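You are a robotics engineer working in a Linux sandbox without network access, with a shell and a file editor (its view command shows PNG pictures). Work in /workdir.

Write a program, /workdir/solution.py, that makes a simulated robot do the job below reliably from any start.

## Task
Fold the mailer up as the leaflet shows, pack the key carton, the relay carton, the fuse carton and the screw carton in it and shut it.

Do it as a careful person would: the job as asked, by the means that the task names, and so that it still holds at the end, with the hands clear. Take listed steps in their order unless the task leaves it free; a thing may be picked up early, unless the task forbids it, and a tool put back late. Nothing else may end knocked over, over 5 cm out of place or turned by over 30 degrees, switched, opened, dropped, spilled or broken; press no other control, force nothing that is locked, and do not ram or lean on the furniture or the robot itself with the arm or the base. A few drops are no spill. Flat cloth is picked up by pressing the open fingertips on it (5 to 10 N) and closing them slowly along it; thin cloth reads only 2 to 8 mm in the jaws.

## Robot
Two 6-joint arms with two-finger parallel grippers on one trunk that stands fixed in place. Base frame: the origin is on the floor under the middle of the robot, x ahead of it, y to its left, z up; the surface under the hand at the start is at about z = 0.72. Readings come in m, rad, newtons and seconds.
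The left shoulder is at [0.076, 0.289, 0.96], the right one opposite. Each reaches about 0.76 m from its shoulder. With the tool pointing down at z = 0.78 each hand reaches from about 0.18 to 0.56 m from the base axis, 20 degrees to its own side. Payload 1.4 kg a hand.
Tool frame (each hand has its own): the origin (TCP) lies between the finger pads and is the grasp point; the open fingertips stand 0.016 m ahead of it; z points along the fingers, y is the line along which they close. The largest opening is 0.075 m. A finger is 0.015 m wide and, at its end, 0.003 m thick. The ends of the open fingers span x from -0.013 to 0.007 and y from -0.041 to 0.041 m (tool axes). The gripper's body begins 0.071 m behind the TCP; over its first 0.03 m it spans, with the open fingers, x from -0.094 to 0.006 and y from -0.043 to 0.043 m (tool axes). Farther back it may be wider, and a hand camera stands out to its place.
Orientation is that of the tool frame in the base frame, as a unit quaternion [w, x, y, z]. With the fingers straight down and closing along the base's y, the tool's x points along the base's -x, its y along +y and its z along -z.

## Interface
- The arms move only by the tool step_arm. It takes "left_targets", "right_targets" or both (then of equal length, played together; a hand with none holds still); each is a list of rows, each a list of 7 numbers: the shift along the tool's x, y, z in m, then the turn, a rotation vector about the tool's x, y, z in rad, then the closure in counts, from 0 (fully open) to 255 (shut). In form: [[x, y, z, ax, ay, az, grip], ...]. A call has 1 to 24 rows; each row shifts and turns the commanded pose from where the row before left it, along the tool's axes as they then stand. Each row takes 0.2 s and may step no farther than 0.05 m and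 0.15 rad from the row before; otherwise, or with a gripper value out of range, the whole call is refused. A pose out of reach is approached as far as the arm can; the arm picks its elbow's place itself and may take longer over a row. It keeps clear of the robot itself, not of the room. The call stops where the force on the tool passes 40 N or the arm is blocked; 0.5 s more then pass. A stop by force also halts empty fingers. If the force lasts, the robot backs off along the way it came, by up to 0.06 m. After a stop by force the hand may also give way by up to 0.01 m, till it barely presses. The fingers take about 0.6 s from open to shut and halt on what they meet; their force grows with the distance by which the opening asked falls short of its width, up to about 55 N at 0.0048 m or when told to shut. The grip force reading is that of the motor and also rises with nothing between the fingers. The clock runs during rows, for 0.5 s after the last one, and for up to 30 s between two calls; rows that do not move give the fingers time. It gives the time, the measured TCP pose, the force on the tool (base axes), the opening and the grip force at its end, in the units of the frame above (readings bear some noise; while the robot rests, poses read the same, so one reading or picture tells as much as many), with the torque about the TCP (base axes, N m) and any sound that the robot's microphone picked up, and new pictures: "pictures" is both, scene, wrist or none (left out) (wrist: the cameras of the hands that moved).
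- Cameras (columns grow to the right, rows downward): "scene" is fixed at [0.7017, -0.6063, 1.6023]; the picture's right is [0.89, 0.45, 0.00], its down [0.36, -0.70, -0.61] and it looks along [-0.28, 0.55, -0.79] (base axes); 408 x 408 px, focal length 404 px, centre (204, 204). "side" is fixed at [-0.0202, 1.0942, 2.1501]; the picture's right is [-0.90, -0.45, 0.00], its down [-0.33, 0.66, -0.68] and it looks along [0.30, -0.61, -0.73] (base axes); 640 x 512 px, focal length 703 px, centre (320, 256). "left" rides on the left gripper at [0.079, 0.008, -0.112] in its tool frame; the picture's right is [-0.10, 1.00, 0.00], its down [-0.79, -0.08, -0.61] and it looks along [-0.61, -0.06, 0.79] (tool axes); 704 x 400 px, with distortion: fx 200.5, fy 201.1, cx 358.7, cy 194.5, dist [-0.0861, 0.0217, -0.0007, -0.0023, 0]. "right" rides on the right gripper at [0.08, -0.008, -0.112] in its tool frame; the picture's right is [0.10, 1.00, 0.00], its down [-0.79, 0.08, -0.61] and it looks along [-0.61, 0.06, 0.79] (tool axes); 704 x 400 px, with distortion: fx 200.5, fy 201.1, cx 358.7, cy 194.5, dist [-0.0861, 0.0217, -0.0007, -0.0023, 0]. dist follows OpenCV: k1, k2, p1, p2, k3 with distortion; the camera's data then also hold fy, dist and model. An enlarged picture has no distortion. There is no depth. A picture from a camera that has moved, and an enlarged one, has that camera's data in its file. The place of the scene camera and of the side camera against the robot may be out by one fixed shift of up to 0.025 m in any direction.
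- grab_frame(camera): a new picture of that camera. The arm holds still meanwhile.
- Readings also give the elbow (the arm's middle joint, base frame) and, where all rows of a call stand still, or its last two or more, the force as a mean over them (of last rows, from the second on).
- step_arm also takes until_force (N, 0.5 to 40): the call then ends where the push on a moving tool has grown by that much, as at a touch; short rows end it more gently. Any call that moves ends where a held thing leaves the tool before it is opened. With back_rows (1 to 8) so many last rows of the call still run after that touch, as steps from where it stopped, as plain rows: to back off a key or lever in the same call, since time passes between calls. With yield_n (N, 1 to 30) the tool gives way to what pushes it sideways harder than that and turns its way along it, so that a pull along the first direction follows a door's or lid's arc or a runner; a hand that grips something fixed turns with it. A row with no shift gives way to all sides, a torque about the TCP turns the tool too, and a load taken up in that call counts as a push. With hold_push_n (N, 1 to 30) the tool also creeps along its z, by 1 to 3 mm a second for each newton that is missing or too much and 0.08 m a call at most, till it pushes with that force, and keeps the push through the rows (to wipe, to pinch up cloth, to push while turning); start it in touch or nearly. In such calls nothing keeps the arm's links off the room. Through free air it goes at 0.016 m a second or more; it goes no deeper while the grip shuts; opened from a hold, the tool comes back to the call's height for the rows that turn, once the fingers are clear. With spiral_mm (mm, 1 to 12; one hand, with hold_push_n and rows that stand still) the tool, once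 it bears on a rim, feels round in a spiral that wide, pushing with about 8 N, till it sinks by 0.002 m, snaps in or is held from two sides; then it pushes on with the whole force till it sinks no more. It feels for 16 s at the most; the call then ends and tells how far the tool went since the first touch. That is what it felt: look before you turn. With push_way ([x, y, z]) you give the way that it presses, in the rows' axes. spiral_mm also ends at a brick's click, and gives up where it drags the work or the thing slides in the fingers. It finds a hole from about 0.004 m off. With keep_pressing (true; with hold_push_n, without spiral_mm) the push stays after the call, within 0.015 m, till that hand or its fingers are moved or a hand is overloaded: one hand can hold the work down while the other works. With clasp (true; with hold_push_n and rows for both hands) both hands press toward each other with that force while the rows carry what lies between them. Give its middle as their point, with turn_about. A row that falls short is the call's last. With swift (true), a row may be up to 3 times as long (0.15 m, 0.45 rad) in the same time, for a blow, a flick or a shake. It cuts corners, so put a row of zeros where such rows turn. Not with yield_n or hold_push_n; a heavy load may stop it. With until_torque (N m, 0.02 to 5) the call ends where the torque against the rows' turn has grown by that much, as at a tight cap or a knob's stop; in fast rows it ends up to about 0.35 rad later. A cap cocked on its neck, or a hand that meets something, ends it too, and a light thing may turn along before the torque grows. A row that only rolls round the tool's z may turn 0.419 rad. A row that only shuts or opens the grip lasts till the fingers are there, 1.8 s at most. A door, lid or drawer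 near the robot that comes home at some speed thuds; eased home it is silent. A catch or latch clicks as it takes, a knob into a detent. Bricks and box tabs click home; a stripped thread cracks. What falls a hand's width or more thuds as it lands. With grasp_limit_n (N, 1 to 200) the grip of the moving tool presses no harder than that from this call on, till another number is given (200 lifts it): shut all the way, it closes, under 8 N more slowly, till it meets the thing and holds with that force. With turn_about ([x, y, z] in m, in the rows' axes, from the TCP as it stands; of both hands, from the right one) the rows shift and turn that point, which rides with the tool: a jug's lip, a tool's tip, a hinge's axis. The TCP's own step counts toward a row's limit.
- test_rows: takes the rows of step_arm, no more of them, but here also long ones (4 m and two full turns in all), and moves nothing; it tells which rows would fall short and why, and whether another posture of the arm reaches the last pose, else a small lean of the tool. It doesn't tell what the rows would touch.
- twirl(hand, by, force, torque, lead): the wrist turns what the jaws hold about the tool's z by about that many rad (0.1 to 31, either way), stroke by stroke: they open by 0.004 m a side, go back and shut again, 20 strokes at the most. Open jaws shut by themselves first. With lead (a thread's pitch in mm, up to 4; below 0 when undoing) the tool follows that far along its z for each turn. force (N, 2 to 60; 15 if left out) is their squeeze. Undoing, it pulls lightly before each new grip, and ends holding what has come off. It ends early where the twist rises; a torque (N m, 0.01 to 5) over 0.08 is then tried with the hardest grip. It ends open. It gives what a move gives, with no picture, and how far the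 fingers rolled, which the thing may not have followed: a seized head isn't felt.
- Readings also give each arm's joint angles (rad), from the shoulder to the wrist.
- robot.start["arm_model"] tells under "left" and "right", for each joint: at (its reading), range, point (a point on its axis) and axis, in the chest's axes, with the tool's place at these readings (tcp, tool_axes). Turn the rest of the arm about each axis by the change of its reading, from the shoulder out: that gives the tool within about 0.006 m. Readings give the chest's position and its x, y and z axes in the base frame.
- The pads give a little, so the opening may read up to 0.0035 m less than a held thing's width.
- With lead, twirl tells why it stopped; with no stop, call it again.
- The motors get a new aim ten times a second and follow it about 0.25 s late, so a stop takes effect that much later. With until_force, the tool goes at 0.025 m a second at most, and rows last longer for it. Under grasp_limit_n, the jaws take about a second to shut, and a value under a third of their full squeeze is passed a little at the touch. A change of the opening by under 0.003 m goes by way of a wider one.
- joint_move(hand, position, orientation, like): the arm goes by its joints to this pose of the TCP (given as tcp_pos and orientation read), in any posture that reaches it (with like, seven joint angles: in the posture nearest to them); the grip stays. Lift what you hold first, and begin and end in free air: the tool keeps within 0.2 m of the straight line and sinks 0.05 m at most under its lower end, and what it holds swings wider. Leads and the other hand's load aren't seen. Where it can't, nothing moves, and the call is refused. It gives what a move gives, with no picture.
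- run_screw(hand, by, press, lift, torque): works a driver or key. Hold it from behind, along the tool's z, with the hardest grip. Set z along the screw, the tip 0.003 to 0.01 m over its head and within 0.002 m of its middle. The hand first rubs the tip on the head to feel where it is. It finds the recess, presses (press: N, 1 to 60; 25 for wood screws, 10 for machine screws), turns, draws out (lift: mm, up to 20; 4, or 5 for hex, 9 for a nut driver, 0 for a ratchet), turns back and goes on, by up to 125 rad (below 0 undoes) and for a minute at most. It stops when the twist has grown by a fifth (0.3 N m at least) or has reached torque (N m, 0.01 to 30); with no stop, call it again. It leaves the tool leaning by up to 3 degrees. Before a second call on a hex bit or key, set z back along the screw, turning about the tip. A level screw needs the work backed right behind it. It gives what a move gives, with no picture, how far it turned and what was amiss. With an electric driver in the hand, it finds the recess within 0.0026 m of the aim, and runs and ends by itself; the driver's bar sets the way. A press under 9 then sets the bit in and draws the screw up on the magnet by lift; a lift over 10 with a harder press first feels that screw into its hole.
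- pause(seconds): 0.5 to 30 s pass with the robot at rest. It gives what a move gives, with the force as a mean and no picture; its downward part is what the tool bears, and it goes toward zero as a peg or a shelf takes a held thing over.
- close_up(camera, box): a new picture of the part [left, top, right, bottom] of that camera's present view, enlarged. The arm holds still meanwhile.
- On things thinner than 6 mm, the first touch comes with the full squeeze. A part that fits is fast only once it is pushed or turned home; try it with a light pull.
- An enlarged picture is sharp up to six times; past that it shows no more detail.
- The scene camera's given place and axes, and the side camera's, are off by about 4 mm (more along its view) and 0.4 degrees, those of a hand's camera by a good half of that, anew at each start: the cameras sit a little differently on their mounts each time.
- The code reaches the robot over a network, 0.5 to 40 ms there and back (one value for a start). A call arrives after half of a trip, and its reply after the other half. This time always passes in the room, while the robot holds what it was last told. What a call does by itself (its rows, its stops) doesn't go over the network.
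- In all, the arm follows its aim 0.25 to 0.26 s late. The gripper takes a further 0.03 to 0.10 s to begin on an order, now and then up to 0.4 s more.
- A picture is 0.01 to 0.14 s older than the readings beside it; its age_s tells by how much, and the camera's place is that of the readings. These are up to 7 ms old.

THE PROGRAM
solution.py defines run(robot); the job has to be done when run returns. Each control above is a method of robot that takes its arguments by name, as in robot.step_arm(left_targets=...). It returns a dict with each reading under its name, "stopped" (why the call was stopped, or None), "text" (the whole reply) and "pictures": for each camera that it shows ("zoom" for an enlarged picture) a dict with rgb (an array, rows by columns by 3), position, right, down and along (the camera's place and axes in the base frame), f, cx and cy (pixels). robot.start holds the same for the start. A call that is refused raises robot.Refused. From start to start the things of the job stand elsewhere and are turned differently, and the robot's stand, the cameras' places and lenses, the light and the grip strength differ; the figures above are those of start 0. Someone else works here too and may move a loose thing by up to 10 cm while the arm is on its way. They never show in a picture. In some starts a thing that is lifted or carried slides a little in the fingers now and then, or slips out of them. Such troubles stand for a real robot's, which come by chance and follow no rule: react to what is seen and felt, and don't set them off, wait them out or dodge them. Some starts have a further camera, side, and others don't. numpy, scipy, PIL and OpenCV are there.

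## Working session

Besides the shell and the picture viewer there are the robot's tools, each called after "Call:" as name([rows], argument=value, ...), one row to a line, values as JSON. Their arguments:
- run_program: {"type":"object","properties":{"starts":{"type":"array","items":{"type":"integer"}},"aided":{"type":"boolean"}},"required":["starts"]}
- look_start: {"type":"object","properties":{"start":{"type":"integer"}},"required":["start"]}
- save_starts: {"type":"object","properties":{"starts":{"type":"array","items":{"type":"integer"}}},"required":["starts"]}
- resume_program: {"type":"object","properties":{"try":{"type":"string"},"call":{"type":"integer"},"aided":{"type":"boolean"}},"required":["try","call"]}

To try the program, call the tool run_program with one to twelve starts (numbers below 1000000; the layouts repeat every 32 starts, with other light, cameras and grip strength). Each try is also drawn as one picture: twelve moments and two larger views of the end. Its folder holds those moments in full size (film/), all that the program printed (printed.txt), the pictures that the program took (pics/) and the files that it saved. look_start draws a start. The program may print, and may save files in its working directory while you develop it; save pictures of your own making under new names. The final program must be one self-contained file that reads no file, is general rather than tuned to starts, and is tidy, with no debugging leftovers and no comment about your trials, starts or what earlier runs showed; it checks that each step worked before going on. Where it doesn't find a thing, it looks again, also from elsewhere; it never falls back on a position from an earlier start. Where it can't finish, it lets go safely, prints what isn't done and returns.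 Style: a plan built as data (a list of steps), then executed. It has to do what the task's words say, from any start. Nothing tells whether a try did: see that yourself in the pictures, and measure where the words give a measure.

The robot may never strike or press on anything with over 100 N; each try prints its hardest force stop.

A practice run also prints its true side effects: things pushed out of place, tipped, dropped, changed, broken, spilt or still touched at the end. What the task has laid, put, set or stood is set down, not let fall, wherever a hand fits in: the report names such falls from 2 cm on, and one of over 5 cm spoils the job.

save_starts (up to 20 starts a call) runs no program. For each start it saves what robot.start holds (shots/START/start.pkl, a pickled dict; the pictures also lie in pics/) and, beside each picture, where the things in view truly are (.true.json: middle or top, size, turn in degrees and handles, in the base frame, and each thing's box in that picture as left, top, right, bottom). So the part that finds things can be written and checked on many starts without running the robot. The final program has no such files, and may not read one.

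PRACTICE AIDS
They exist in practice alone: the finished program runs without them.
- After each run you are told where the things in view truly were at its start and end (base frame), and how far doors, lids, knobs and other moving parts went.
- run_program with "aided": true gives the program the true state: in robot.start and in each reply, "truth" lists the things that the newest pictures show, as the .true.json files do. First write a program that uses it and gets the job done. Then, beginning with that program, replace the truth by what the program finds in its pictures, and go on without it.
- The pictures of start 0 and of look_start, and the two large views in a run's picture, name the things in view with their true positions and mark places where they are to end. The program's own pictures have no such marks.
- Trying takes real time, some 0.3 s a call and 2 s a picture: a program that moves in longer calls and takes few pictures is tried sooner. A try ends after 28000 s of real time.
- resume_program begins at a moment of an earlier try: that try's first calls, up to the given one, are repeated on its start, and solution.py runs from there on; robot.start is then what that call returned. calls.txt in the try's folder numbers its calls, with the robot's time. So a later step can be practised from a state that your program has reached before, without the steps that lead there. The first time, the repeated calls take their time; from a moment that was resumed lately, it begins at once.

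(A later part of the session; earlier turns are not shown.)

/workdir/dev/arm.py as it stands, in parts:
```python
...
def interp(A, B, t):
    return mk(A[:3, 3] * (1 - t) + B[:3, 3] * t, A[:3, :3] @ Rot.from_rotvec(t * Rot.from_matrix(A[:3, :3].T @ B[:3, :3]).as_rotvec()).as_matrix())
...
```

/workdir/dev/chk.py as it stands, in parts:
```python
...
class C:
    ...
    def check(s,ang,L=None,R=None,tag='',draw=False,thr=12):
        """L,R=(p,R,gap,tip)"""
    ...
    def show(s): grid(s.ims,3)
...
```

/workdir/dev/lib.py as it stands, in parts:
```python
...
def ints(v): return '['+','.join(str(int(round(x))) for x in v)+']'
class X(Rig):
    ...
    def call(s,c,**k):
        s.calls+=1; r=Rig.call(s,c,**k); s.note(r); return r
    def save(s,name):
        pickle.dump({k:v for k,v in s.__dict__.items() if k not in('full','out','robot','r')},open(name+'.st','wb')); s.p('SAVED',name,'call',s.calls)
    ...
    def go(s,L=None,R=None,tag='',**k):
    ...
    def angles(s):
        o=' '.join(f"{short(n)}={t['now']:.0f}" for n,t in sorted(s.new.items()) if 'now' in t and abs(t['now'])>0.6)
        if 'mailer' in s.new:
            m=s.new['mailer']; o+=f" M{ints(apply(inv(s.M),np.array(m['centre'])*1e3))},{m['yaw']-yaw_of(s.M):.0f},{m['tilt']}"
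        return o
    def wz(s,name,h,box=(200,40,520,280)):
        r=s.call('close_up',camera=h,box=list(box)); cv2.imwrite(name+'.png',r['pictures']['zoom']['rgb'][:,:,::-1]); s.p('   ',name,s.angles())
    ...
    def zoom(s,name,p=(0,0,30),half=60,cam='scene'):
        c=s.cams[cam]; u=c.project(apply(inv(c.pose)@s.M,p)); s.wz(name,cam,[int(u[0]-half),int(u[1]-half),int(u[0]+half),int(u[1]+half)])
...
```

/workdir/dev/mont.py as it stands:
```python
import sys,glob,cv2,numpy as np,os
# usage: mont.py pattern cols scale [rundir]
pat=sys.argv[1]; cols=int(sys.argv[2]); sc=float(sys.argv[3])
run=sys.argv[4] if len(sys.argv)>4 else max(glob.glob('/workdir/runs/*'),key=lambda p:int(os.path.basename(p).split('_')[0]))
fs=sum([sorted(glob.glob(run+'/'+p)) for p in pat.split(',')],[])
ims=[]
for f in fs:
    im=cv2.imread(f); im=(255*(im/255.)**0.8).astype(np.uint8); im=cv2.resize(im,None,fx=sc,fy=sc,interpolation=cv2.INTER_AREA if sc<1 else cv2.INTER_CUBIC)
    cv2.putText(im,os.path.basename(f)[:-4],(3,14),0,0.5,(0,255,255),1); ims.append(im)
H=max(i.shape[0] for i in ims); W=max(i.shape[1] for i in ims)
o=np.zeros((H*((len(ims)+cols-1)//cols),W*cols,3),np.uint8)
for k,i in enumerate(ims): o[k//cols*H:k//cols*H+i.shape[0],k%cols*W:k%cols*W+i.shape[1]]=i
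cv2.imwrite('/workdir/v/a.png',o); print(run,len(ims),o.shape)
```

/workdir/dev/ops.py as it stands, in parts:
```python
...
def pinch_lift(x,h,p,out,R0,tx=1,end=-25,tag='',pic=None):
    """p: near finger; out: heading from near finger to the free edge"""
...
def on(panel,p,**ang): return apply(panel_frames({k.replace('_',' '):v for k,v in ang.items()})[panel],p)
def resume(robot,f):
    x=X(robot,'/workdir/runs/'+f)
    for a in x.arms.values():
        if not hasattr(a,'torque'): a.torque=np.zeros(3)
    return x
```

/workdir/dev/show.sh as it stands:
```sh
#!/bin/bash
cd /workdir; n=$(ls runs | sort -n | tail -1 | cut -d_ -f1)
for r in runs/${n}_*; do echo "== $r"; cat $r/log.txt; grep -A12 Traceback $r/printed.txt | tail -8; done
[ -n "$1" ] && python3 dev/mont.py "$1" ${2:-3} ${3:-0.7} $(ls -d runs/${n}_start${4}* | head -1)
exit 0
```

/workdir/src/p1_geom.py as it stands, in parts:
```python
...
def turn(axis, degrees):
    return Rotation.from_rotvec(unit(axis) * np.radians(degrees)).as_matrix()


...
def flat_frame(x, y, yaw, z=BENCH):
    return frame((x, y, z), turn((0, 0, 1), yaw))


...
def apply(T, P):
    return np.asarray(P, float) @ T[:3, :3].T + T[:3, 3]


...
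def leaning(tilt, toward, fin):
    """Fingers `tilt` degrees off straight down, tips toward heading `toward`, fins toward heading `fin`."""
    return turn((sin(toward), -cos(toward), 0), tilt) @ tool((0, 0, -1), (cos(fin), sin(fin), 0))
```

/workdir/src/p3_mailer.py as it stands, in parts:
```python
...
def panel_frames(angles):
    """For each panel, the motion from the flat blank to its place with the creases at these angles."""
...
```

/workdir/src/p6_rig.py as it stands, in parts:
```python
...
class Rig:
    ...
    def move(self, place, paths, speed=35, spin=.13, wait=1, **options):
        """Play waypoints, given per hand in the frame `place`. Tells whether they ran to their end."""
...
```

View /workdir/v/a.png

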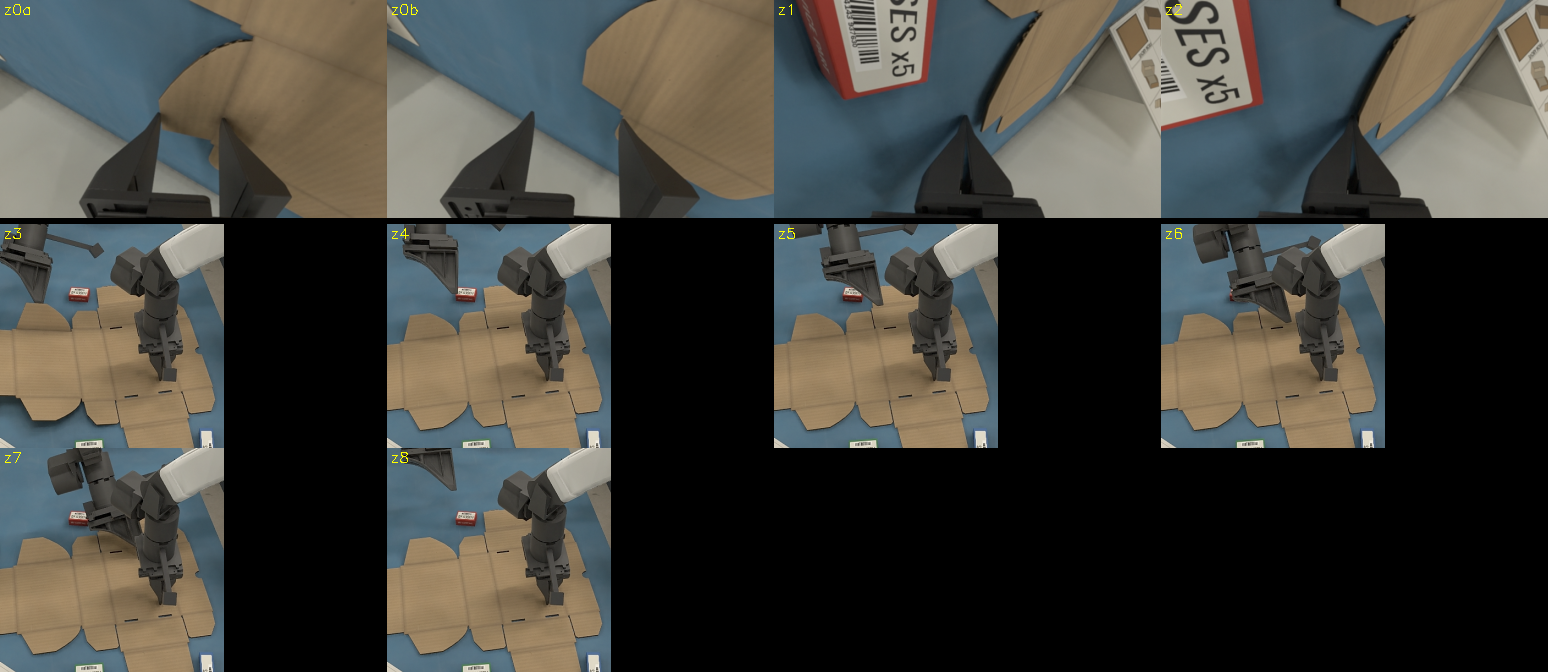

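```bash
cd /workdir; cat > dev/c1.py <<'EOF'
from chk import *
from ops import on
N=leaning(0,0,90)
def Rw(rho,lean=55,hd=-20): return turn((1,0,0),rho)@turn((0,0,1),hd)@turn((0,1,0),lean)@N
if __name__=='__main__':
  for x0,y0 in((373,-120),(400,30),(330,-130)):
    c=C(x0,y0); print(x0,y0); L=((-60,-30,2.8),leaning(10,0,0),0,TIP); t=(1,-37.5,16); d=x0==373
    c.check({'right wing':10},L,((155,190,3),Rw(0),75,t),'pre')
    c.check({'right wing':35},L,((100,190,3),Rw(0),75,t),'in',d)
    for th,rho,w in((30,10,35),(60,30,35),(100,55,25)): c.check({'right wing':w,'back':th},L,(on('back',(98,190,-1),back=th),Rw(rho,55+th/10,-20+th/5),75,t),str(th),d and th>30)
    if d: c.show()
EOF
cd dev; python3 c1.py
```

```text
373 -120
pre | L room 0.86 | R room 0.57 | hands=165
in | L room 0.86 | R room 0.61 f:rw=-1 | hands=115
30 | L room 0.86 | R room 0.51 f:rw=2 | hands=117
60 | L room 0.86 | R room 0.39 f:rw=3 | hands=85
100 | L room 0.86 b:lid=2 b:tuck=-1 | R room 0.24 f:rw=1 | hands=40
400 30
pre | L room 1.08 | R room 0.63 | hands=165
in | L room 1.08 | R room 0.62 f:rw=-1 | hands=115
30 | L room 1.08 | R room 0.67 f:rw=2 | hands=122
60 | L room 1.08 | R room 0.64 f:rw=3 | hands=86
100 | L room 1.08 b:lid=-0 b:tuck=-1 | R room 0.63 f:rw=1 | hands=55
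330 -130
pre | L room 0.93 | R room 0.58 | hands=165
in | L room 0.93 | R room 0.60 f:rw=-1 | hands=115
30 | L room 0.93 | R room 0.50 f:rw=2 | hands=117
60 | L room 0.93 | R room 0.37 f:rw=3 | hands=85
100 | L room 0.93 b:lid=-1 b:tuck=-1 | R room 0.21 f:rw=1 | hands=37
```

View /workdir/v/a.png

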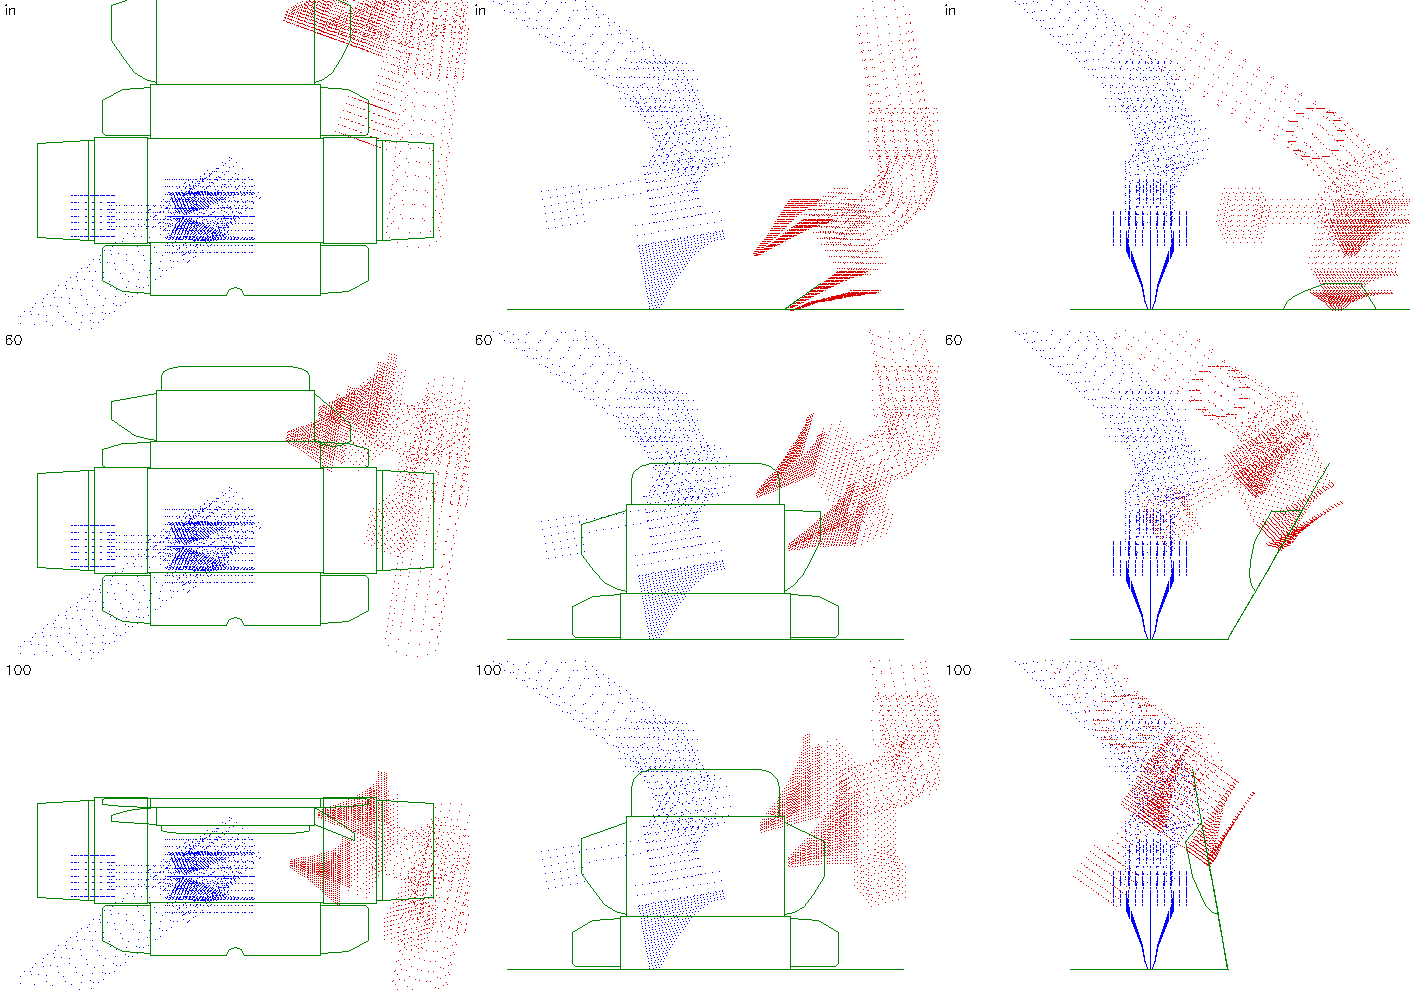

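```bash
cd /workdir; cat > solution.py <<'EOF'
import sys; sys.path.insert(0,'/workdir/dev')
from ops import *
N=leaning(0,0,90)
def Rw(rho,lean=55,hd=-20): return turn((1,0,0),rho)@turn((0,0,1),hd)@turn((0,1,0),lean)@N
def run(robot):
    x=resume(robot,'023_start28/s1.st'); t=(1,-39,16)
    x.go(R=[to((165,190,30),Rw(0),tip=t,opening=75),to((160,190,0),push=(0,0,-2),speed=6)],tag='down',wait=2); x.wz('z1','right')
    x.go(R=[to((100,190,0),push=(-2,0,-2),speed=8)],tag='in',wait=2); x.wz('z2','right')
    def b(th,f=1.5): return to(on('back',(97,190,-2),back=th),Rw(th*.55,55+th/10,-20+th/5),push=(0,-f*sin(th),f*cos(th)))
    x.go(R=[b(a) for a in(10,20,30)],speed=12,tag='30'); x.zoom('z3',(0,60,60),80)
    x.go(R=[b(a) for a in(45,60)],speed=15,tag='60'); x.zoom('z4',(0,60,60),80)
    x.go(R=[b(a) for a in(75,90,100)],speed=15,tag='100'); x.zoom('z5',(0,60,60),80)
    x.go(R=[b(a,0) for a in(85,70,55,40)],speed=25,tag='back'); x.zoom('z6',(0,60,60),80)
    x.go(R=to(on('back',(190,190,-2),back=40)),tag='out'); x.zoom('z7',(0,60,60),80)
    x.save('s2')
    th=x.th['mailer back wall']['now']
    def c(th,X,r,f=2,off=4): return to(on('back',(X,61.5+r,-off),back=th),turn((1,0,0),-10)@turn((0,1,0),55)@N,tip=(6,0,16),push=(0,-f*sin(th),f*cos(th)),opening=0)
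    x.go(R=[c(th,180,115,0,25),c(th,70,115,0,25)],speed=20,tag='behind'); x.zoom('z8',(0,60,60),80)
    x.go(R=[c(a,70,r) for a,r in((th,115),(70,105),(85,85),(92,52))],speed=15,tag='92'); x.zoom('z9',(0,60,60),80)
    x.go(R=[c(110,65,50,5)],speed=8,tag='110'); x.zoom('za',(0,60,60),80)
    x.go(R=[c(125,65,50,8),c(138,65,50,10)],speed=6,tag='138'); x.zoom('zb',(0,60,60),80)
    x.go(R=[c(110,65,50,0),c(85,65,55,0),to((90,105,60)),to((200,110,90))],speed=15,tag='back'); x.zoom('zc',(0,60,60),80)
    x.save('s3')
EOF
```

```text
(no output)
```

Call:
resume_program(try="023_start28", call=26, aided=true)

```text
start 28: the program ran to its end; ended at 72 s after 24 calls; force stops 0; side effects: kit box is still touched; picture: runs/024_start28/film.png
truly, at the start (base frame, m): mailer middle [0.373, -0.12, 0.721], turned -91.0 degrees; key carton middle [0.305, 0.154, 0.728], turned -101.0 degrees; mailer inside top [0.377, -0.12, 0.723], turned -91.0 degrees; relay carton middle [0.5, 0.094, 0.73], turned -6.0 degrees; fuse carton middle [0.466, -0.332, 0.728], turned -17.0 degrees; screw carton middle [0.334, -0.416, 0.728], turned -169.0 degrees; mailer left front ear middle [0.283, 0.009, 0.721], turned to -0.0 degrees (shut 90.0, open 0.0); mailer left outer wall middle [0.375, 0.015, 0.721], turned to 0.0 degrees (shut 90.0, open 0.0); mailer left wall top middle [0.376, 0.05, 0.721], turned to 0.0 degrees (shut 90.0, open 0.0); mailer right front ear middle [0.28, -0.246, 0.721], turned to -0.0 degrees (shut 90.0, open 0.0); mailer front wall middle [0.28, -0.119, 0.721], turned to 0.0 degrees (shut 90.0, open 0.0); mailer right outer wall middle [0.371, -0.255, 0.721], turned to 0.0 degrees (shut 90.0, open 0.0); mailer left inner wall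 middle [0.376, 0.084, 0.721], turned to 0.0 degrees (shut 90.0, open 0.0); mailer right wall top middle [0.371, -0.29, 0.721], turned to 0.0 degrees (shut 90.0, open 0.0); mailer right inner wall middle [0.37, -0.324, 0.721], turned to 0.0 degrees (shut 90.0, open 0.0); mailer right back ear middle [0.463, -0.249, 0.721], turned to 0.0 degrees (shut 90.0, open 0.0)
truly, at the end (base frame, m): mailer middle [0.379, -0.116, 0.721], turned -87.0 degrees; key carton middle [0.305, 0.154, 0.728], turned -101.0 degrees; mailer inside top [0.383, -0.115, 0.723], turned -87.0 degrees; relay carton middle [0.5, 0.094, 0.73], turned -6.0 degrees; fuse carton middle [0.471, -0.331, 0.728], turned -15.0 degrees; screw carton middle [0.334, -0.416, 0.728], turned -169.0 degrees; mailer right back ear middle [0.462, -0.239, 0.747], turned to -1.2 degrees (shut 90.0, open 0.0); mailer right lid wing middle [0.52, -0.222, 0.82], turned to 20.7 degrees (shut 90.0, open 0.0); mailer left outer wall middle [0.372, 0.019, 0.722], turned to 0.0 degrees (shut 90.0, open 0.0); mailer left front ear middle [0.281, 0.007, 0.722], turned to 0.0 degrees (shut 90.0, open 0.0); mailer front wall middle [0.286, -0.12, 0.722], turned to 0.1 degrees (shut 90.0, open 0.0); mailer left wall top middle [0.37, 0.054, 0.722], turned to -0.0 degrees (shut 90.0, open 0.0); mailer right wall top middle [0.387, -0.285, 0.722], turned to -0.0 degrees (shut 90.0, open 0.0); mailer left back ear middle [0.449, 0.016, 0.747], turned to -1.2 degrees (shut 90.0, open 0.0); mailer back wall middle [0.456, -0.112, 0.749], turned to 60.3 degrees (shut 90.0, open 0.0); mailer right outer wall middle [0.386, -0.25, 0.722], turned to 0.0 degrees (shut 90.0, open 0.0)
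truly, parts that move: mailer left front ear turns from 90 (shut) to 0 (open) degrees: -0 at the start, -0 to -0 on the way, 0 at the end; mailer left outer wall turns from 90 (shut) to 0 (open) degrees: 0 at the start, 0 to 0.1 on the way, 0 at the end; mailer left wall top turns from 90 (shut) to 0 (open) degrees: 0 at the start, 0 to 0 on the way, -0 at the end; mailer right front ear turns from 90 (shut) to 0 (open) degrees: -0 at the start, -0 to -0 on the way, -0 at the end; mailer front wall turns from 90 (shut) to 0 (open) degrees: 0 at the start, 0 to 0.1 on the way, 0.1 at the end; mailer right outer wall turns from 90 (shut) to 0 (open) degrees: 0 at the start, 0 to 0.2 on the way, 0 at the end; mailer left inner wall turns from 90 (shut) to 0 (open) degrees: 0 at the start, 0 to 0 on the way, -0 at the end; mailer right wall top turns from 90 (shut) to 0 (open) degrees: 0 at the start, 0 to 0 on the way, -0 at the end
```

```bash
cd /workdir; dev/show.sh 'z*.png' 4 0.55
```

```text
== runs/024_start28
down t=47.0 R[162,184,1] e[2,-6,1] F[2,-2,4] 
    z1 rlw=10 M[-4,-1,1],1,0
in t=49.5 R[112,194,1] e[12,4,1] F[4,2,3] 
    z2 B=1 rlw=22 M[-4,0,1],1,0
30 t=51.5 R[103,174,52] e[6,0,-10] F[2,4,-4] 
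    z3 B=18 lid=7 rlw=34 M[-4,0,1],1,0
60 t=53.4 R[103,129,101] e[6,0,-10] F[2,2,-3] 
    z4 B=50 lid=7 rlw=32 M[-4,0,1],1,0
100 t=55.7 R[104,51,123] e[7,8,-5] F[0,5,-2] 
    z5 B=92 lid=2 rlw=26 tuck=-1 M[-4,-1,1],1,0
back t=58.0 R[99,163,81] e[2,1,0] F[0,-1,1] 
    z6 B=43 lid=1 rlw=17 tuck=-1 M[-4,-1,1],1,0
out t=59.5 R[192,161,81] e[2,-1,-1] F[0,0,0] 
    z7 B=38 rlw=15 M[-4,-1,1],1,0
SAVED s2 call 40
behind t=62.5 R[79,143,42] e[9,-25,-10] F[3,-2,0] !!room[-0.08  1.81 -0.17  1.68  0.62 -0.1 ] 
    z8 B=30 lid=-1 rlw=46 M[-7,4,1],5,0
92 t=65.8 R[68,66,65] e[-2,1,11] F[1,3,3] 
    z9 B=96 lid=-1 rlw=20 M[-7,5,1],5,0
110 t=67.2 R[67,62,59] e[2,13,9] F[2,8,3] 
    za B=103 lid=-10 rlw=20 M[-7,5,1],5,0
138 t=68.9 R[69,35,41] e[4,7,2] F[2,8,7] 
    zb B=136 lbe=-3 lid=-55 rbe=-3 rlw=20 M[-7,5,1],5,0
back t=72.0 R[143,104,70] e[0,0,0] F[0,0,0] !!room[-0.24  1.36  0.71  1.51  0.67 -0.39]  | right hand out of reach, approached as far as the arm can: row 13 (row 13: joint 4 at its end (1 is at the shoulder); short by 0.015 m and 0.017 rad)
    zc B=60 lbe=-1 rbe=-1 rlw=21 M[-7,5,1],5,0
SAVED s3 call 50
runs/024_start28 12 (672, 1548, 3)
```

View /workdir/v/a.png

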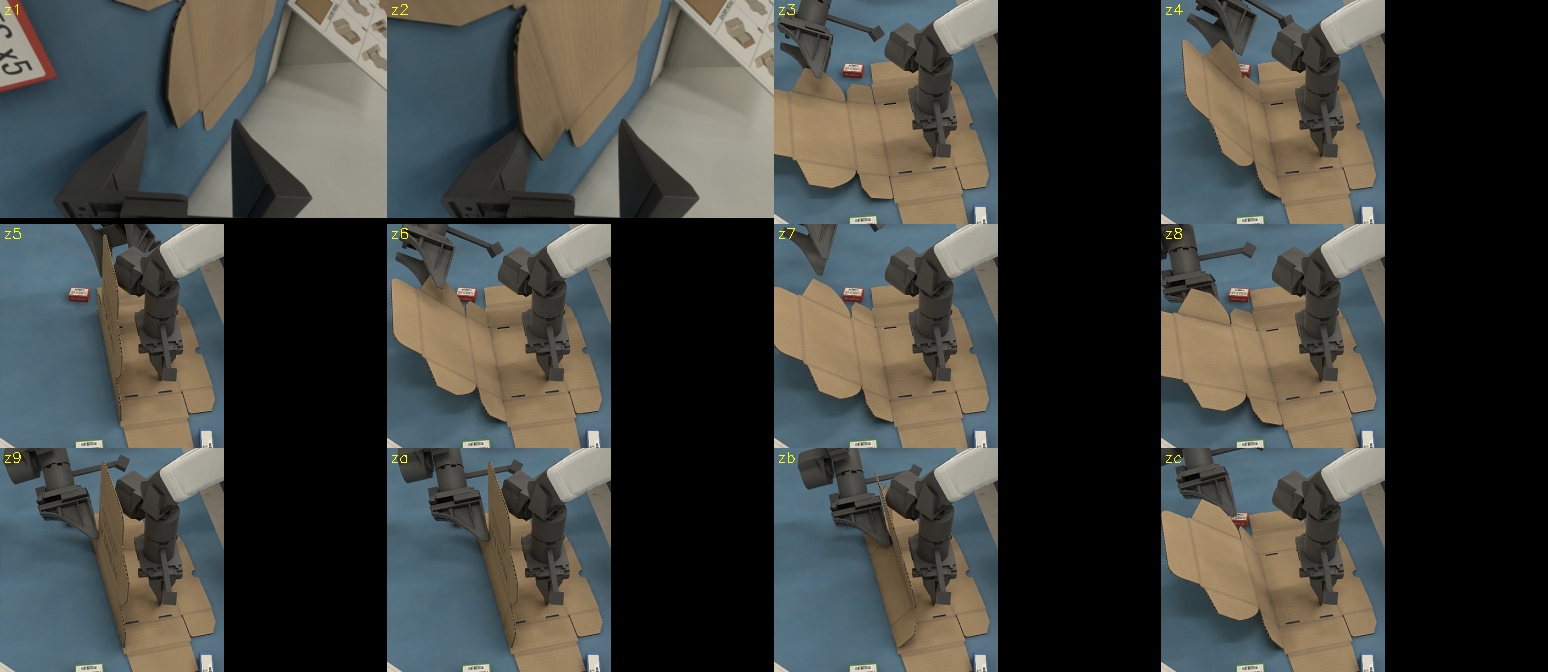

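```bash
cd /workdir; cat >> dev/ops.py <<'EOF'
N=leaning(0,0,90)
def ori(side,front=0,hd=0): return turn((0,0,1),hd)@turn((0,1,0),side)@turn((1,0,0),front)@N
def retruth(x,off=(-4,0),dyaw=1):
    m=x.th['mailer']; x.M=flat_frame(*np.array(m['centre'][:2])*1e3,m['yaw']-dyaw)@flat_frame(-off[0],-off[1],0,0)
EOF
cat > dev/c1.py <<'EOF'
from chk import *
from ops import *
c=C(380,-116); L=((-80,-30,2.8),leaning(25,0,0),0,TIP)
for w0,lid in((60,-28),(68,0)):
  for e,side,front in((-25,50,0),(0,50,0),(30,50,0),(60,48,12),(90,35,28),(120,15,35),(155,0,35)):
    ang={'back':w0+20*cos(e)*(e>=0),'lid':lid,'right wing':20,'right back ear':e,'front':74}
    p=apply(panel_frames(ang)['right back ear'],(140,61.5+42,-4))
    a2=dict(ang); a2['right back ear']=max(e,0)
    c.check(a2,L,(p,ori(side,front),0,TIP),f'{lid} e{e} {ints(p)}',lid==0 and e in(0,90,155))
c.show()
EOF
cd dev; python3 c1.py
```

```text
-28 e-25 [134,101,27] | L room 1.24 b:lfe=11 | R room 0.46 | hands=197
-28 e0 [140,74,42] | L room 1.24 b:lfe=11 | R room 0.51 f:rbe=-1 | hands=185
-28 e30 [137,56,46] | L room 1.24 b:lfe=11 | R room 0.57 f:rbe=2 | hands=175
-28 e60 [125,46,52] | L room 1.24 b:lfe=11 | R room 0.68 f:rbe=2 | hands=158
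-28 e90 [105,48,58] | L room 1.24 b:lfe=11 | R room 0.78 f:rbe=3 | hands=134
-28 e120 [85,60,58] | L room 1.24 b:lfe=11 | R room 0.73 | hands=85
-28 e155 [66,78,46] | L room 1.24 b:lfe=11 | R room 0.90 | hands=50
0 e-25 [134,97,32] | L room 1.24 b:lfe=11 | R room 0.47 | hands=193
0 e0 [140,68,43] | L room 1.24 b:lfe=11 | R room 0.53 f:rbe=-1 | hands=183
0 e30 [137,50,45] | L room 1.24 b:lfe=11 | R room 0.59 | hands=174
0 e60 [125,39,49] | L room 1.24 b:lfe=11 | R room 0.68 | hands=157
0 e90 [105,40,55] | L room 1.24 b:lfe=11 | R room 0.74 | hands=133
0 e120 [85,52,57] | L room 1.24 b:lfe=11 | R room 0.69 | hands=84
0 e155 [66,72,48] | L room 1.24 b:lfe=11 | R room 0.87 | hands=49
```

View /workdir/v/a.png

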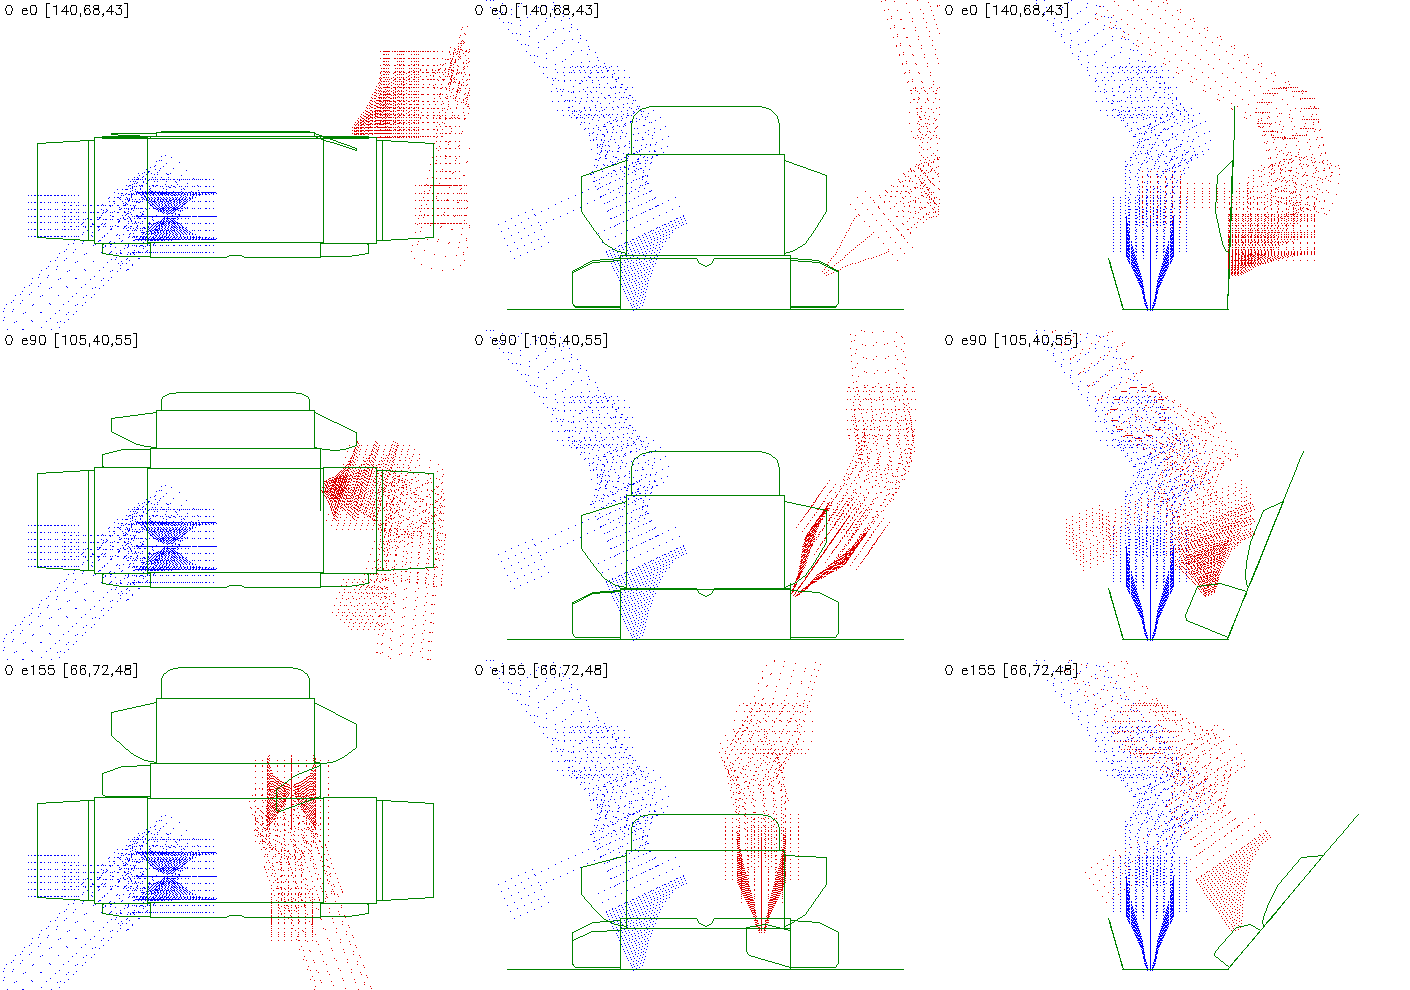

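```bash
cd /workdir; cat > solution.py <<'EOF'
import sys; sys.path.insert(0,'/workdir/dev')
from ops import *
def run(robot):
    x=resume(robot,'024_start28/s3.st'); retruth(x); w0=60
    def ear(e,f=1.5,r=38,h=33):
        T=panel_frames({'back':w0+15*cos(e)*(e>=0)*(f>0),'right back ear':e})['right back ear']
        return to(apply(T,(100+r,61.5+h,-4)),ori(np.interp(e,(30,90,155),(50,40,0)),np.interp(e,(30,90,155),(0,25,35))),push=T[:3,2]*f,tip=TIP,opening=0)
    x.go(R=[to((175,90,50),ori(50,5),tip=TIP),to((175,100,30)),ear(-25,0)],speed=15,tag='pre'); x.zoom('z0',(50,30,40),60)
    x.go(R=[ear(e) for e in(0,25,50)],speed=10,tag='50'); x.wz('z1','right')
    x.go(R=[ear(e) for e in(70,90,110)],speed=10,tag='110'); x.wz('z2','right')
    x.go(R=[ear(e) for e in(130,155)],speed=10,tag='155'); x.wz('z3','right')
    x.go(R=[ear(e,0) for e in(130,105,80,60)]+[to((140,20,90))],speed=15,tag='back'); x.wz('z4','right')
    x.save('s4')
    pinch_lift(x,'right',(161,0),0,N,end=-28,pic='z5')
    x.save('s5')
    def e1(a,r,f=1.2,P=1): 
        T=panel_frames({'right outer':a})['right outer']
        return to(apply(T,(103.2+r,0,-3)),ori(np.interp(a,(10,90),(45,20)),np.interp(a,(0,60),(0,12))),push=T[:3,2]*f-T[:3,0]*P)
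    x.go(R=[to((250,0,50),ori(45),opening=0,tip=TIP),to((245,0,15)),to((243,0,0),push=(0,0,-2),speed=5),to((228,0,0),push=(-1,0,-2),speed=5)],tag='edge'); x.wz('z6','right')
    x.go(R=[e1(a,r) for a,r in((8,122),(20,120),(35,118))],speed=10,tag='35'); x.wz('z7','right')
    x.go(R=[e1(a,116) for a in(50,65,80,92)],speed=15,tag='92'); x.wz('z8','right')
    def e2(a,r=50,f=2.5,gap=None):
        T=panel_frames({'right outer':91,'right top':min(a,90),'right inner':max(a-90,0)})['right inner']
        return to(apply(T,(173.2+r,0,-1.5)),ori(np.interp(a,(0,90),(20,0)),12),push=T[:3,2]*f,opening=gap,tip=None if gap is None else (1,gap/2+1.5,16))
    x.go(R=[e2(a,46) for a in(15,35,55)],speed=12,tag='55'); x.wz('z9','right')
    x.go(R=[e2(70,46,gap=20),e2(80,46,gap=40),e2(90,46,gap=60)],speed=6,tag='90'); x.wz('za','right')
    x.go(R=[e2(105,46,gap=60),e2(120,46,gap=54),e2(135,48,gap=46)],speed=6,tag='135'); x.wz('zb','right')
    x.save('s6')
    x.go(R=[e2(150,46,gap=34),e2(165,44,gap=22),to((99.8,0,22),tip=TIP,opening=0,push=(-2,0,0))],speed=5,tag='shut',wait=4); x.wz('zc','right')
    x.go(R=[to(opening=30,push=(0,0,0))],wait=3); x.go(R=to((100,0,110)),speed=15); x.wz('zd','right'); x.zoom('ze',(50,30,40),60)
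    x.save('s7')
EOF
```

```text
(no output)
```

Call:
resume_program(try="024_start28", call=50, aided=true)

```text
start 28: the program ran to its end; ended at 127 s after 38 calls; force stops 0; side effects: kit box is still touched; kit box right inner is still touched; picture: runs/025_start28/film.png
truly, at the start (base frame, m): mailer middle [0.373, -0.12, 0.721], turned -91.0 degrees; key carton middle [0.305, 0.154, 0.728], turned -101.0 degrees; mailer inside top [0.377, -0.12, 0.723], turned -91.0 degrees; relay carton middle [0.5, 0.094, 0.73], turned -6.0 degrees; fuse carton middle [0.466, -0.332, 0.728], turned -17.0 degrees; screw carton middle [0.334, -0.416, 0.728], turned -169.0 degrees; mailer left front ear middle [0.283, 0.009, 0.721], turned to -0.0 degrees (shut 90.0, open 0.0); mailer left outer wall middle [0.375, 0.015, 0.721], turned to 0.0 degrees (shut 90.0, open 0.0); mailer left wall top middle [0.376, 0.05, 0.721], turned to 0.0 degrees (shut 90.0, open 0.0); mailer right front ear middle [0.28, -0.246, 0.721], turned to -0.0 degrees (shut 90.0, open 0.0); mailer front wall middle [0.28, -0.119, 0.721], turned to 0.0 degrees (shut 90.0, open 0.0); mailer right outer wall middle [0.371, -0.255, 0.721], turned to 0.0 degrees (shut 90.0, open 0.0); mailer left inner wall middle [0.376, 0.084, 0.721], turned to 0.0 degrees (shut 90.0, open 0.0); mailer right wall top middle [0.371, -0.29, 0.721], turned to 0.0 degrees (shut 90.0, open 0.0); mailer right inner wall middle [0.37, -0.324, 0.721], turned to 0.0 degrees (shut 90.0, open 0.0); mailer right back ear middle [0.463, -0.249, 0.721], turned to 0.0 degrees (shut 90.0, open 0.0)
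truly, at the end (base frame, m): mailer middle [0.379, -0.116, 0.721], turned -87.0 degrees; key carton middle [0.305, 0.154, 0.728], turned -101.0 degrees; mailer inside top [0.383, -0.115, 0.723], turned -87.0 degrees; relay carton middle [0.5, 0.094, 0.73], turned -6.0 degrees; fuse carton middle [0.471, -0.331, 0.728], turned -15.0 degrees; screw carton middle [0.334, -0.416, 0.728], turned -169.0 degrees; mailer right inner wall middle [0.384, -0.21, 0.822], turned to 9.9 degrees (shut 90.0, open 0.0); mailer right wall top middle [0.384, -0.217, 0.788], turned to 2.0 degrees (shut 90.0, open 0.0); mailer left outer wall middle [0.372, 0.019, 0.722], turned to 0.0 degrees (shut 90.0, open 0.0); mailer left front ear middle [0.281, 0.007, 0.722], turned to 0.0 degrees (shut 90.0, open 0.0); mailer right outer wall middle [0.384, -0.218, 0.753], turned to 91.1 degrees (shut 90.0, open 0.0); mailer front wall middle [0.286, -0.12, 0.722], turned to 0.1 degrees (shut 90.0, open 0.0); mailer right back ear middle [0.451, -0.211, 0.762], turned to 91.9 degrees (shut 90.0, open 0.0); mailer left wall top middle [0.37, 0.054, 0.722], turned to -0.0 degrees (shut 90.0, open 0.0); mailer left back ear middle [0.457, 0.016, 0.741], turned to -1.2 degrees (shut 90.0, open 0.0); mailer back wall middle [0.464, -0.111, 0.742], turned to 40.3 degrees (shut 90.0, open 0.0)
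truly, parts that move: mailer left front ear turns from 90 (shut) to 0 (open) degrees: -0 at the start, -0 to -0 on the way, 0 at the end; mailer left outer wall turns from 90 (shut) to 0 (open) degrees: 0 at the start, 0 to 0.1 on the way, 0 at the end; mailer left wall top turns from 90 (shut) to 0 (open) degrees: 0 at the start, 0 to 0 on the way, -0 at the end; mailer right front ear turns from 90 (shut) to 0 (open) degrees: -0 at the start, -0 to 0.2 on the way, 0.2 at the end; mailer front wall turns from 90 (shut) to 0 (open) degrees: 0 at the start, 0 to 0.1 on the way, 0.1 at the end; mailer right outer wall turns from 90 (shut) to 0 (open) degrees: 0 at the start, -0.2 to 114.2 on the way, 91.1 at the end; mailer left inner wall turns from 90 (shut) to 0 (open) degrees: 0 at the start, 0 to 0 on the way, -0 at the end; mailer right wall top turns from 90 (shut) to 0 (open) degrees: 0 at the start, 0 to 14.4 on the way, 2 at the end
```

```bash
cd /workdir; dev/show.sh 'z*.png' 4 0.55
```

```text
== runs/025_start28
pre t=74.4 R[136,97,20] e[4,1,1] F[0,-2,1] 
    z0 lbe=-1 rbe=-1 rlw=21 M[-4,0,1],1,0
50 t=76.5 R[128,45,40] e[-1,-4,-1] F[1,2,-1] 
    z1 lbe=-1 rbe=52 rlw=21 M[-4,0,1],1,0
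110 t=78.5 R[94,48,51] e[2,-2,1] F[1,3,-2] 
    z2 B=53 rbe=97 rlw=21 M[-4,0,1],1,0
155 t=80.2 R[74,69,39] e[6,0,-1] F[2,-3,1] 
    z3 B=43 lid=-22 rbe=141 rlw=21 M[-4,0,1],1,0
back t=83.7 R[143,18,88] e[3,-2,-2] F[0,1,0] 
    z4 B=45 lbe=-1 rbe=72 M[-4,0,1],1,0
SAVED s4 call 60
pre t=85.7 R[166,-1,41] e[5,-1,1] F[0,-1,0] 
low t=87.8 R[166,-3,2] e[5,-3,0] F[0,-1,4] 
press t=89.7 R[168,-1,1] e[7,-1,-1] F[-1,0,21] 
pinch t=95.4 R[167,0,0] e[6,0,-2] F[-1,1,22] gap68.4 
roll t=98.9 R[164,-1,1] e[3,-1,-1] F[1,0,19] gap62.6 
roll t=101.8 R[162,-1,-1] e[1,-1,-3] F[-1,-1,20] gap62.0 
    z5a lbe=-1 rbe=82 riw=26 rwt=6 M[-4,0,1],1,0
open t=103.6 R[168,0,4] e[7,0,1] F[1,0,9] 
up t=104.9 R[167,1,50] e[6,1,0] F[0,2,-1] 
    z5b B=45 lbe=-1 rbe=72 riw=6 M[-4,0,1],1,0
SAVED s5 call 70
edge t=109.5 R[240,1,1] e[12,1,1] F[4,1,3] 
    z6 B=45 lbe=-1 riw=6 M[-4,0,1],1,0
35 t=112.0 R[204,-3,66] e[2,-3,0] F[3,1,0] 
    z7 B=45 lbe=-1 rbe=72 riw=21 row=18 rwt=11 M[-4,0,1],1,0
92 t=114.9 R[107,-3,117] e[3,-3,-1] F[2,2,0] 
    z8 B=45 lbe=-1 rbe=80 riw=17 row=77 rwt=9 M[-4,0,1],1,0
55 t=116.9 R[67,-4,94] e[7,-4,-3] F[4,-2,1] 
    z9 B=46 lbe=-1 rbe=110 riw=15 row=104 rwt=7 M[-4,0,1],1,0
90 t=119.4 R[51,0,80] e[2,0,13] F[1,-1,14]  | the left forearm leant on something, up to 6 N
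    za B=45 lbe=-1 rbe=130 riw=20 row=114 rwt=13 M[-4,0,1],1,0
135 t=121.5 R[56,2,73] e[-3,2,41] F[1,-5,32] 
    zb B=44 lbe=-1 rbe=130 riw=18 row=114 rwt=14 M[-4,0,1],1,0
SAVED s6 call 82
shut t=124.1 R[98,-3,22] e[-2,-3,0] F[0,0,0] 
    zc lbe=-1 rbe=111 riw=11 row=106 rwt=4 M[-4,0,1],1,0
 t=125.4 R[112,-3,22] e[12,-3,0] F[1,1,1] 
 t=127.3 R[109,-2,109] e[9,-2,-1] F[1,0,-1] 
    zd B=40 lbe=-1 rbe=92 riw=10 row=91 rwt=2 M[-4,0,1],1,0
    ze B=40 lbe=-1 rbe=92 riw=10 row=91 rwt=2 M[-4,0,1],1,0
SAVED s7 call 88
runs/025_start28 16 (896, 1548, 3)
```

View /workdir/v/a.png

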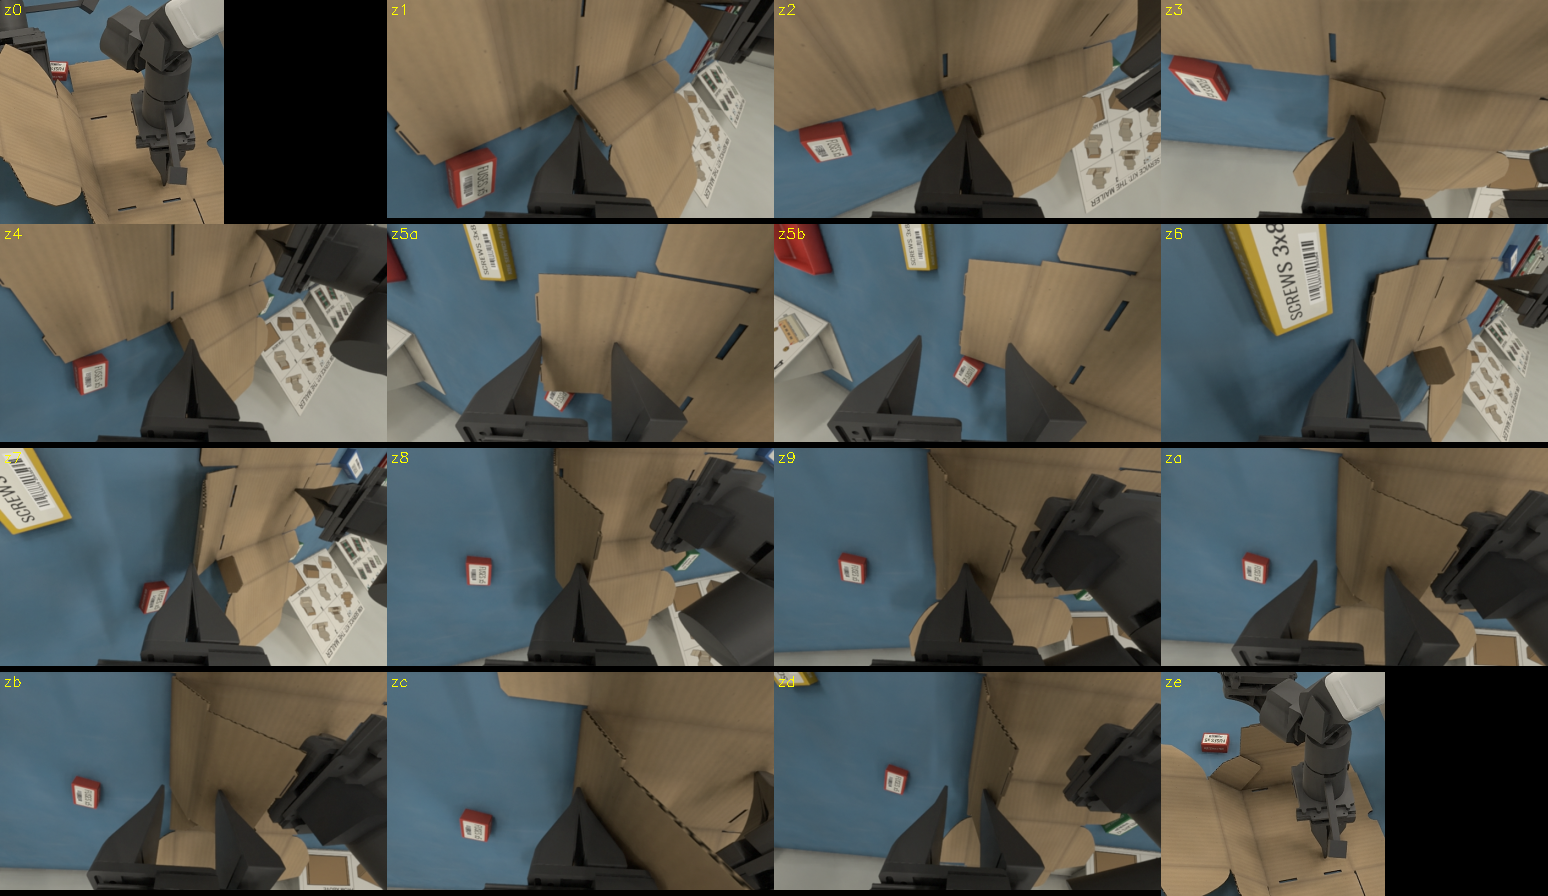

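```bash
cd /workdir; cat > solution.py <<'EOF'
import sys; sys.path.insert(0,'/workdir/dev')
from ops import *
def run(robot):
    x=resume(robot,'021_start28/s4.st'); R=leaning(20,180,180)
    x.go(R=[to((60,-100,49)),to((60,-100,90)),to((60,-100,90),R,opening=0,tip=TIP)],tag='away')
    def F():
        x.call('close_up',camera='scene',box=[150,150,330,330]); 
        if 'mailer front wall' not in x.new: x.call('close_up',camera='right',box=[100,0,600,400])
        return x.new.get('mailer front wall',{}).get('now',np.nan)
    now=F(); x.p('now',now)
    def P(a,s,f=0,r=50): return to(on('front',(60,-61.5-r,1.4-s*6),front=a),push=np.array([0,sin(a),cos(a)])*f*s)
    for goal in (65,50,30,80,100,120,138,45,138,138):
        s=1 if goal>now else -1; a0=now-s*18
        x.move(x.M,{'right':[P(now,s,0,85),P(a0,s,0,75),P(a0,s)]+[P(a,s,min(4,abs(a-now)/6)) for a in np.linspace(now,goal,5)]},speed=12,wait=2)
        f=x.arms['right'].force.copy(); pk=F(); end=now+(pk-now)*.3-s*25
        x.move(x.M,{'right':[P(a,s) for a in np.linspace(goal,end,4)]+[P(end,s,0,85)]},speed=12)
        now=F(); x.p('goal',goal,'peak',pk,'rest',now,'F',f,x.angles())
EOF
```

```text
(no output)
```

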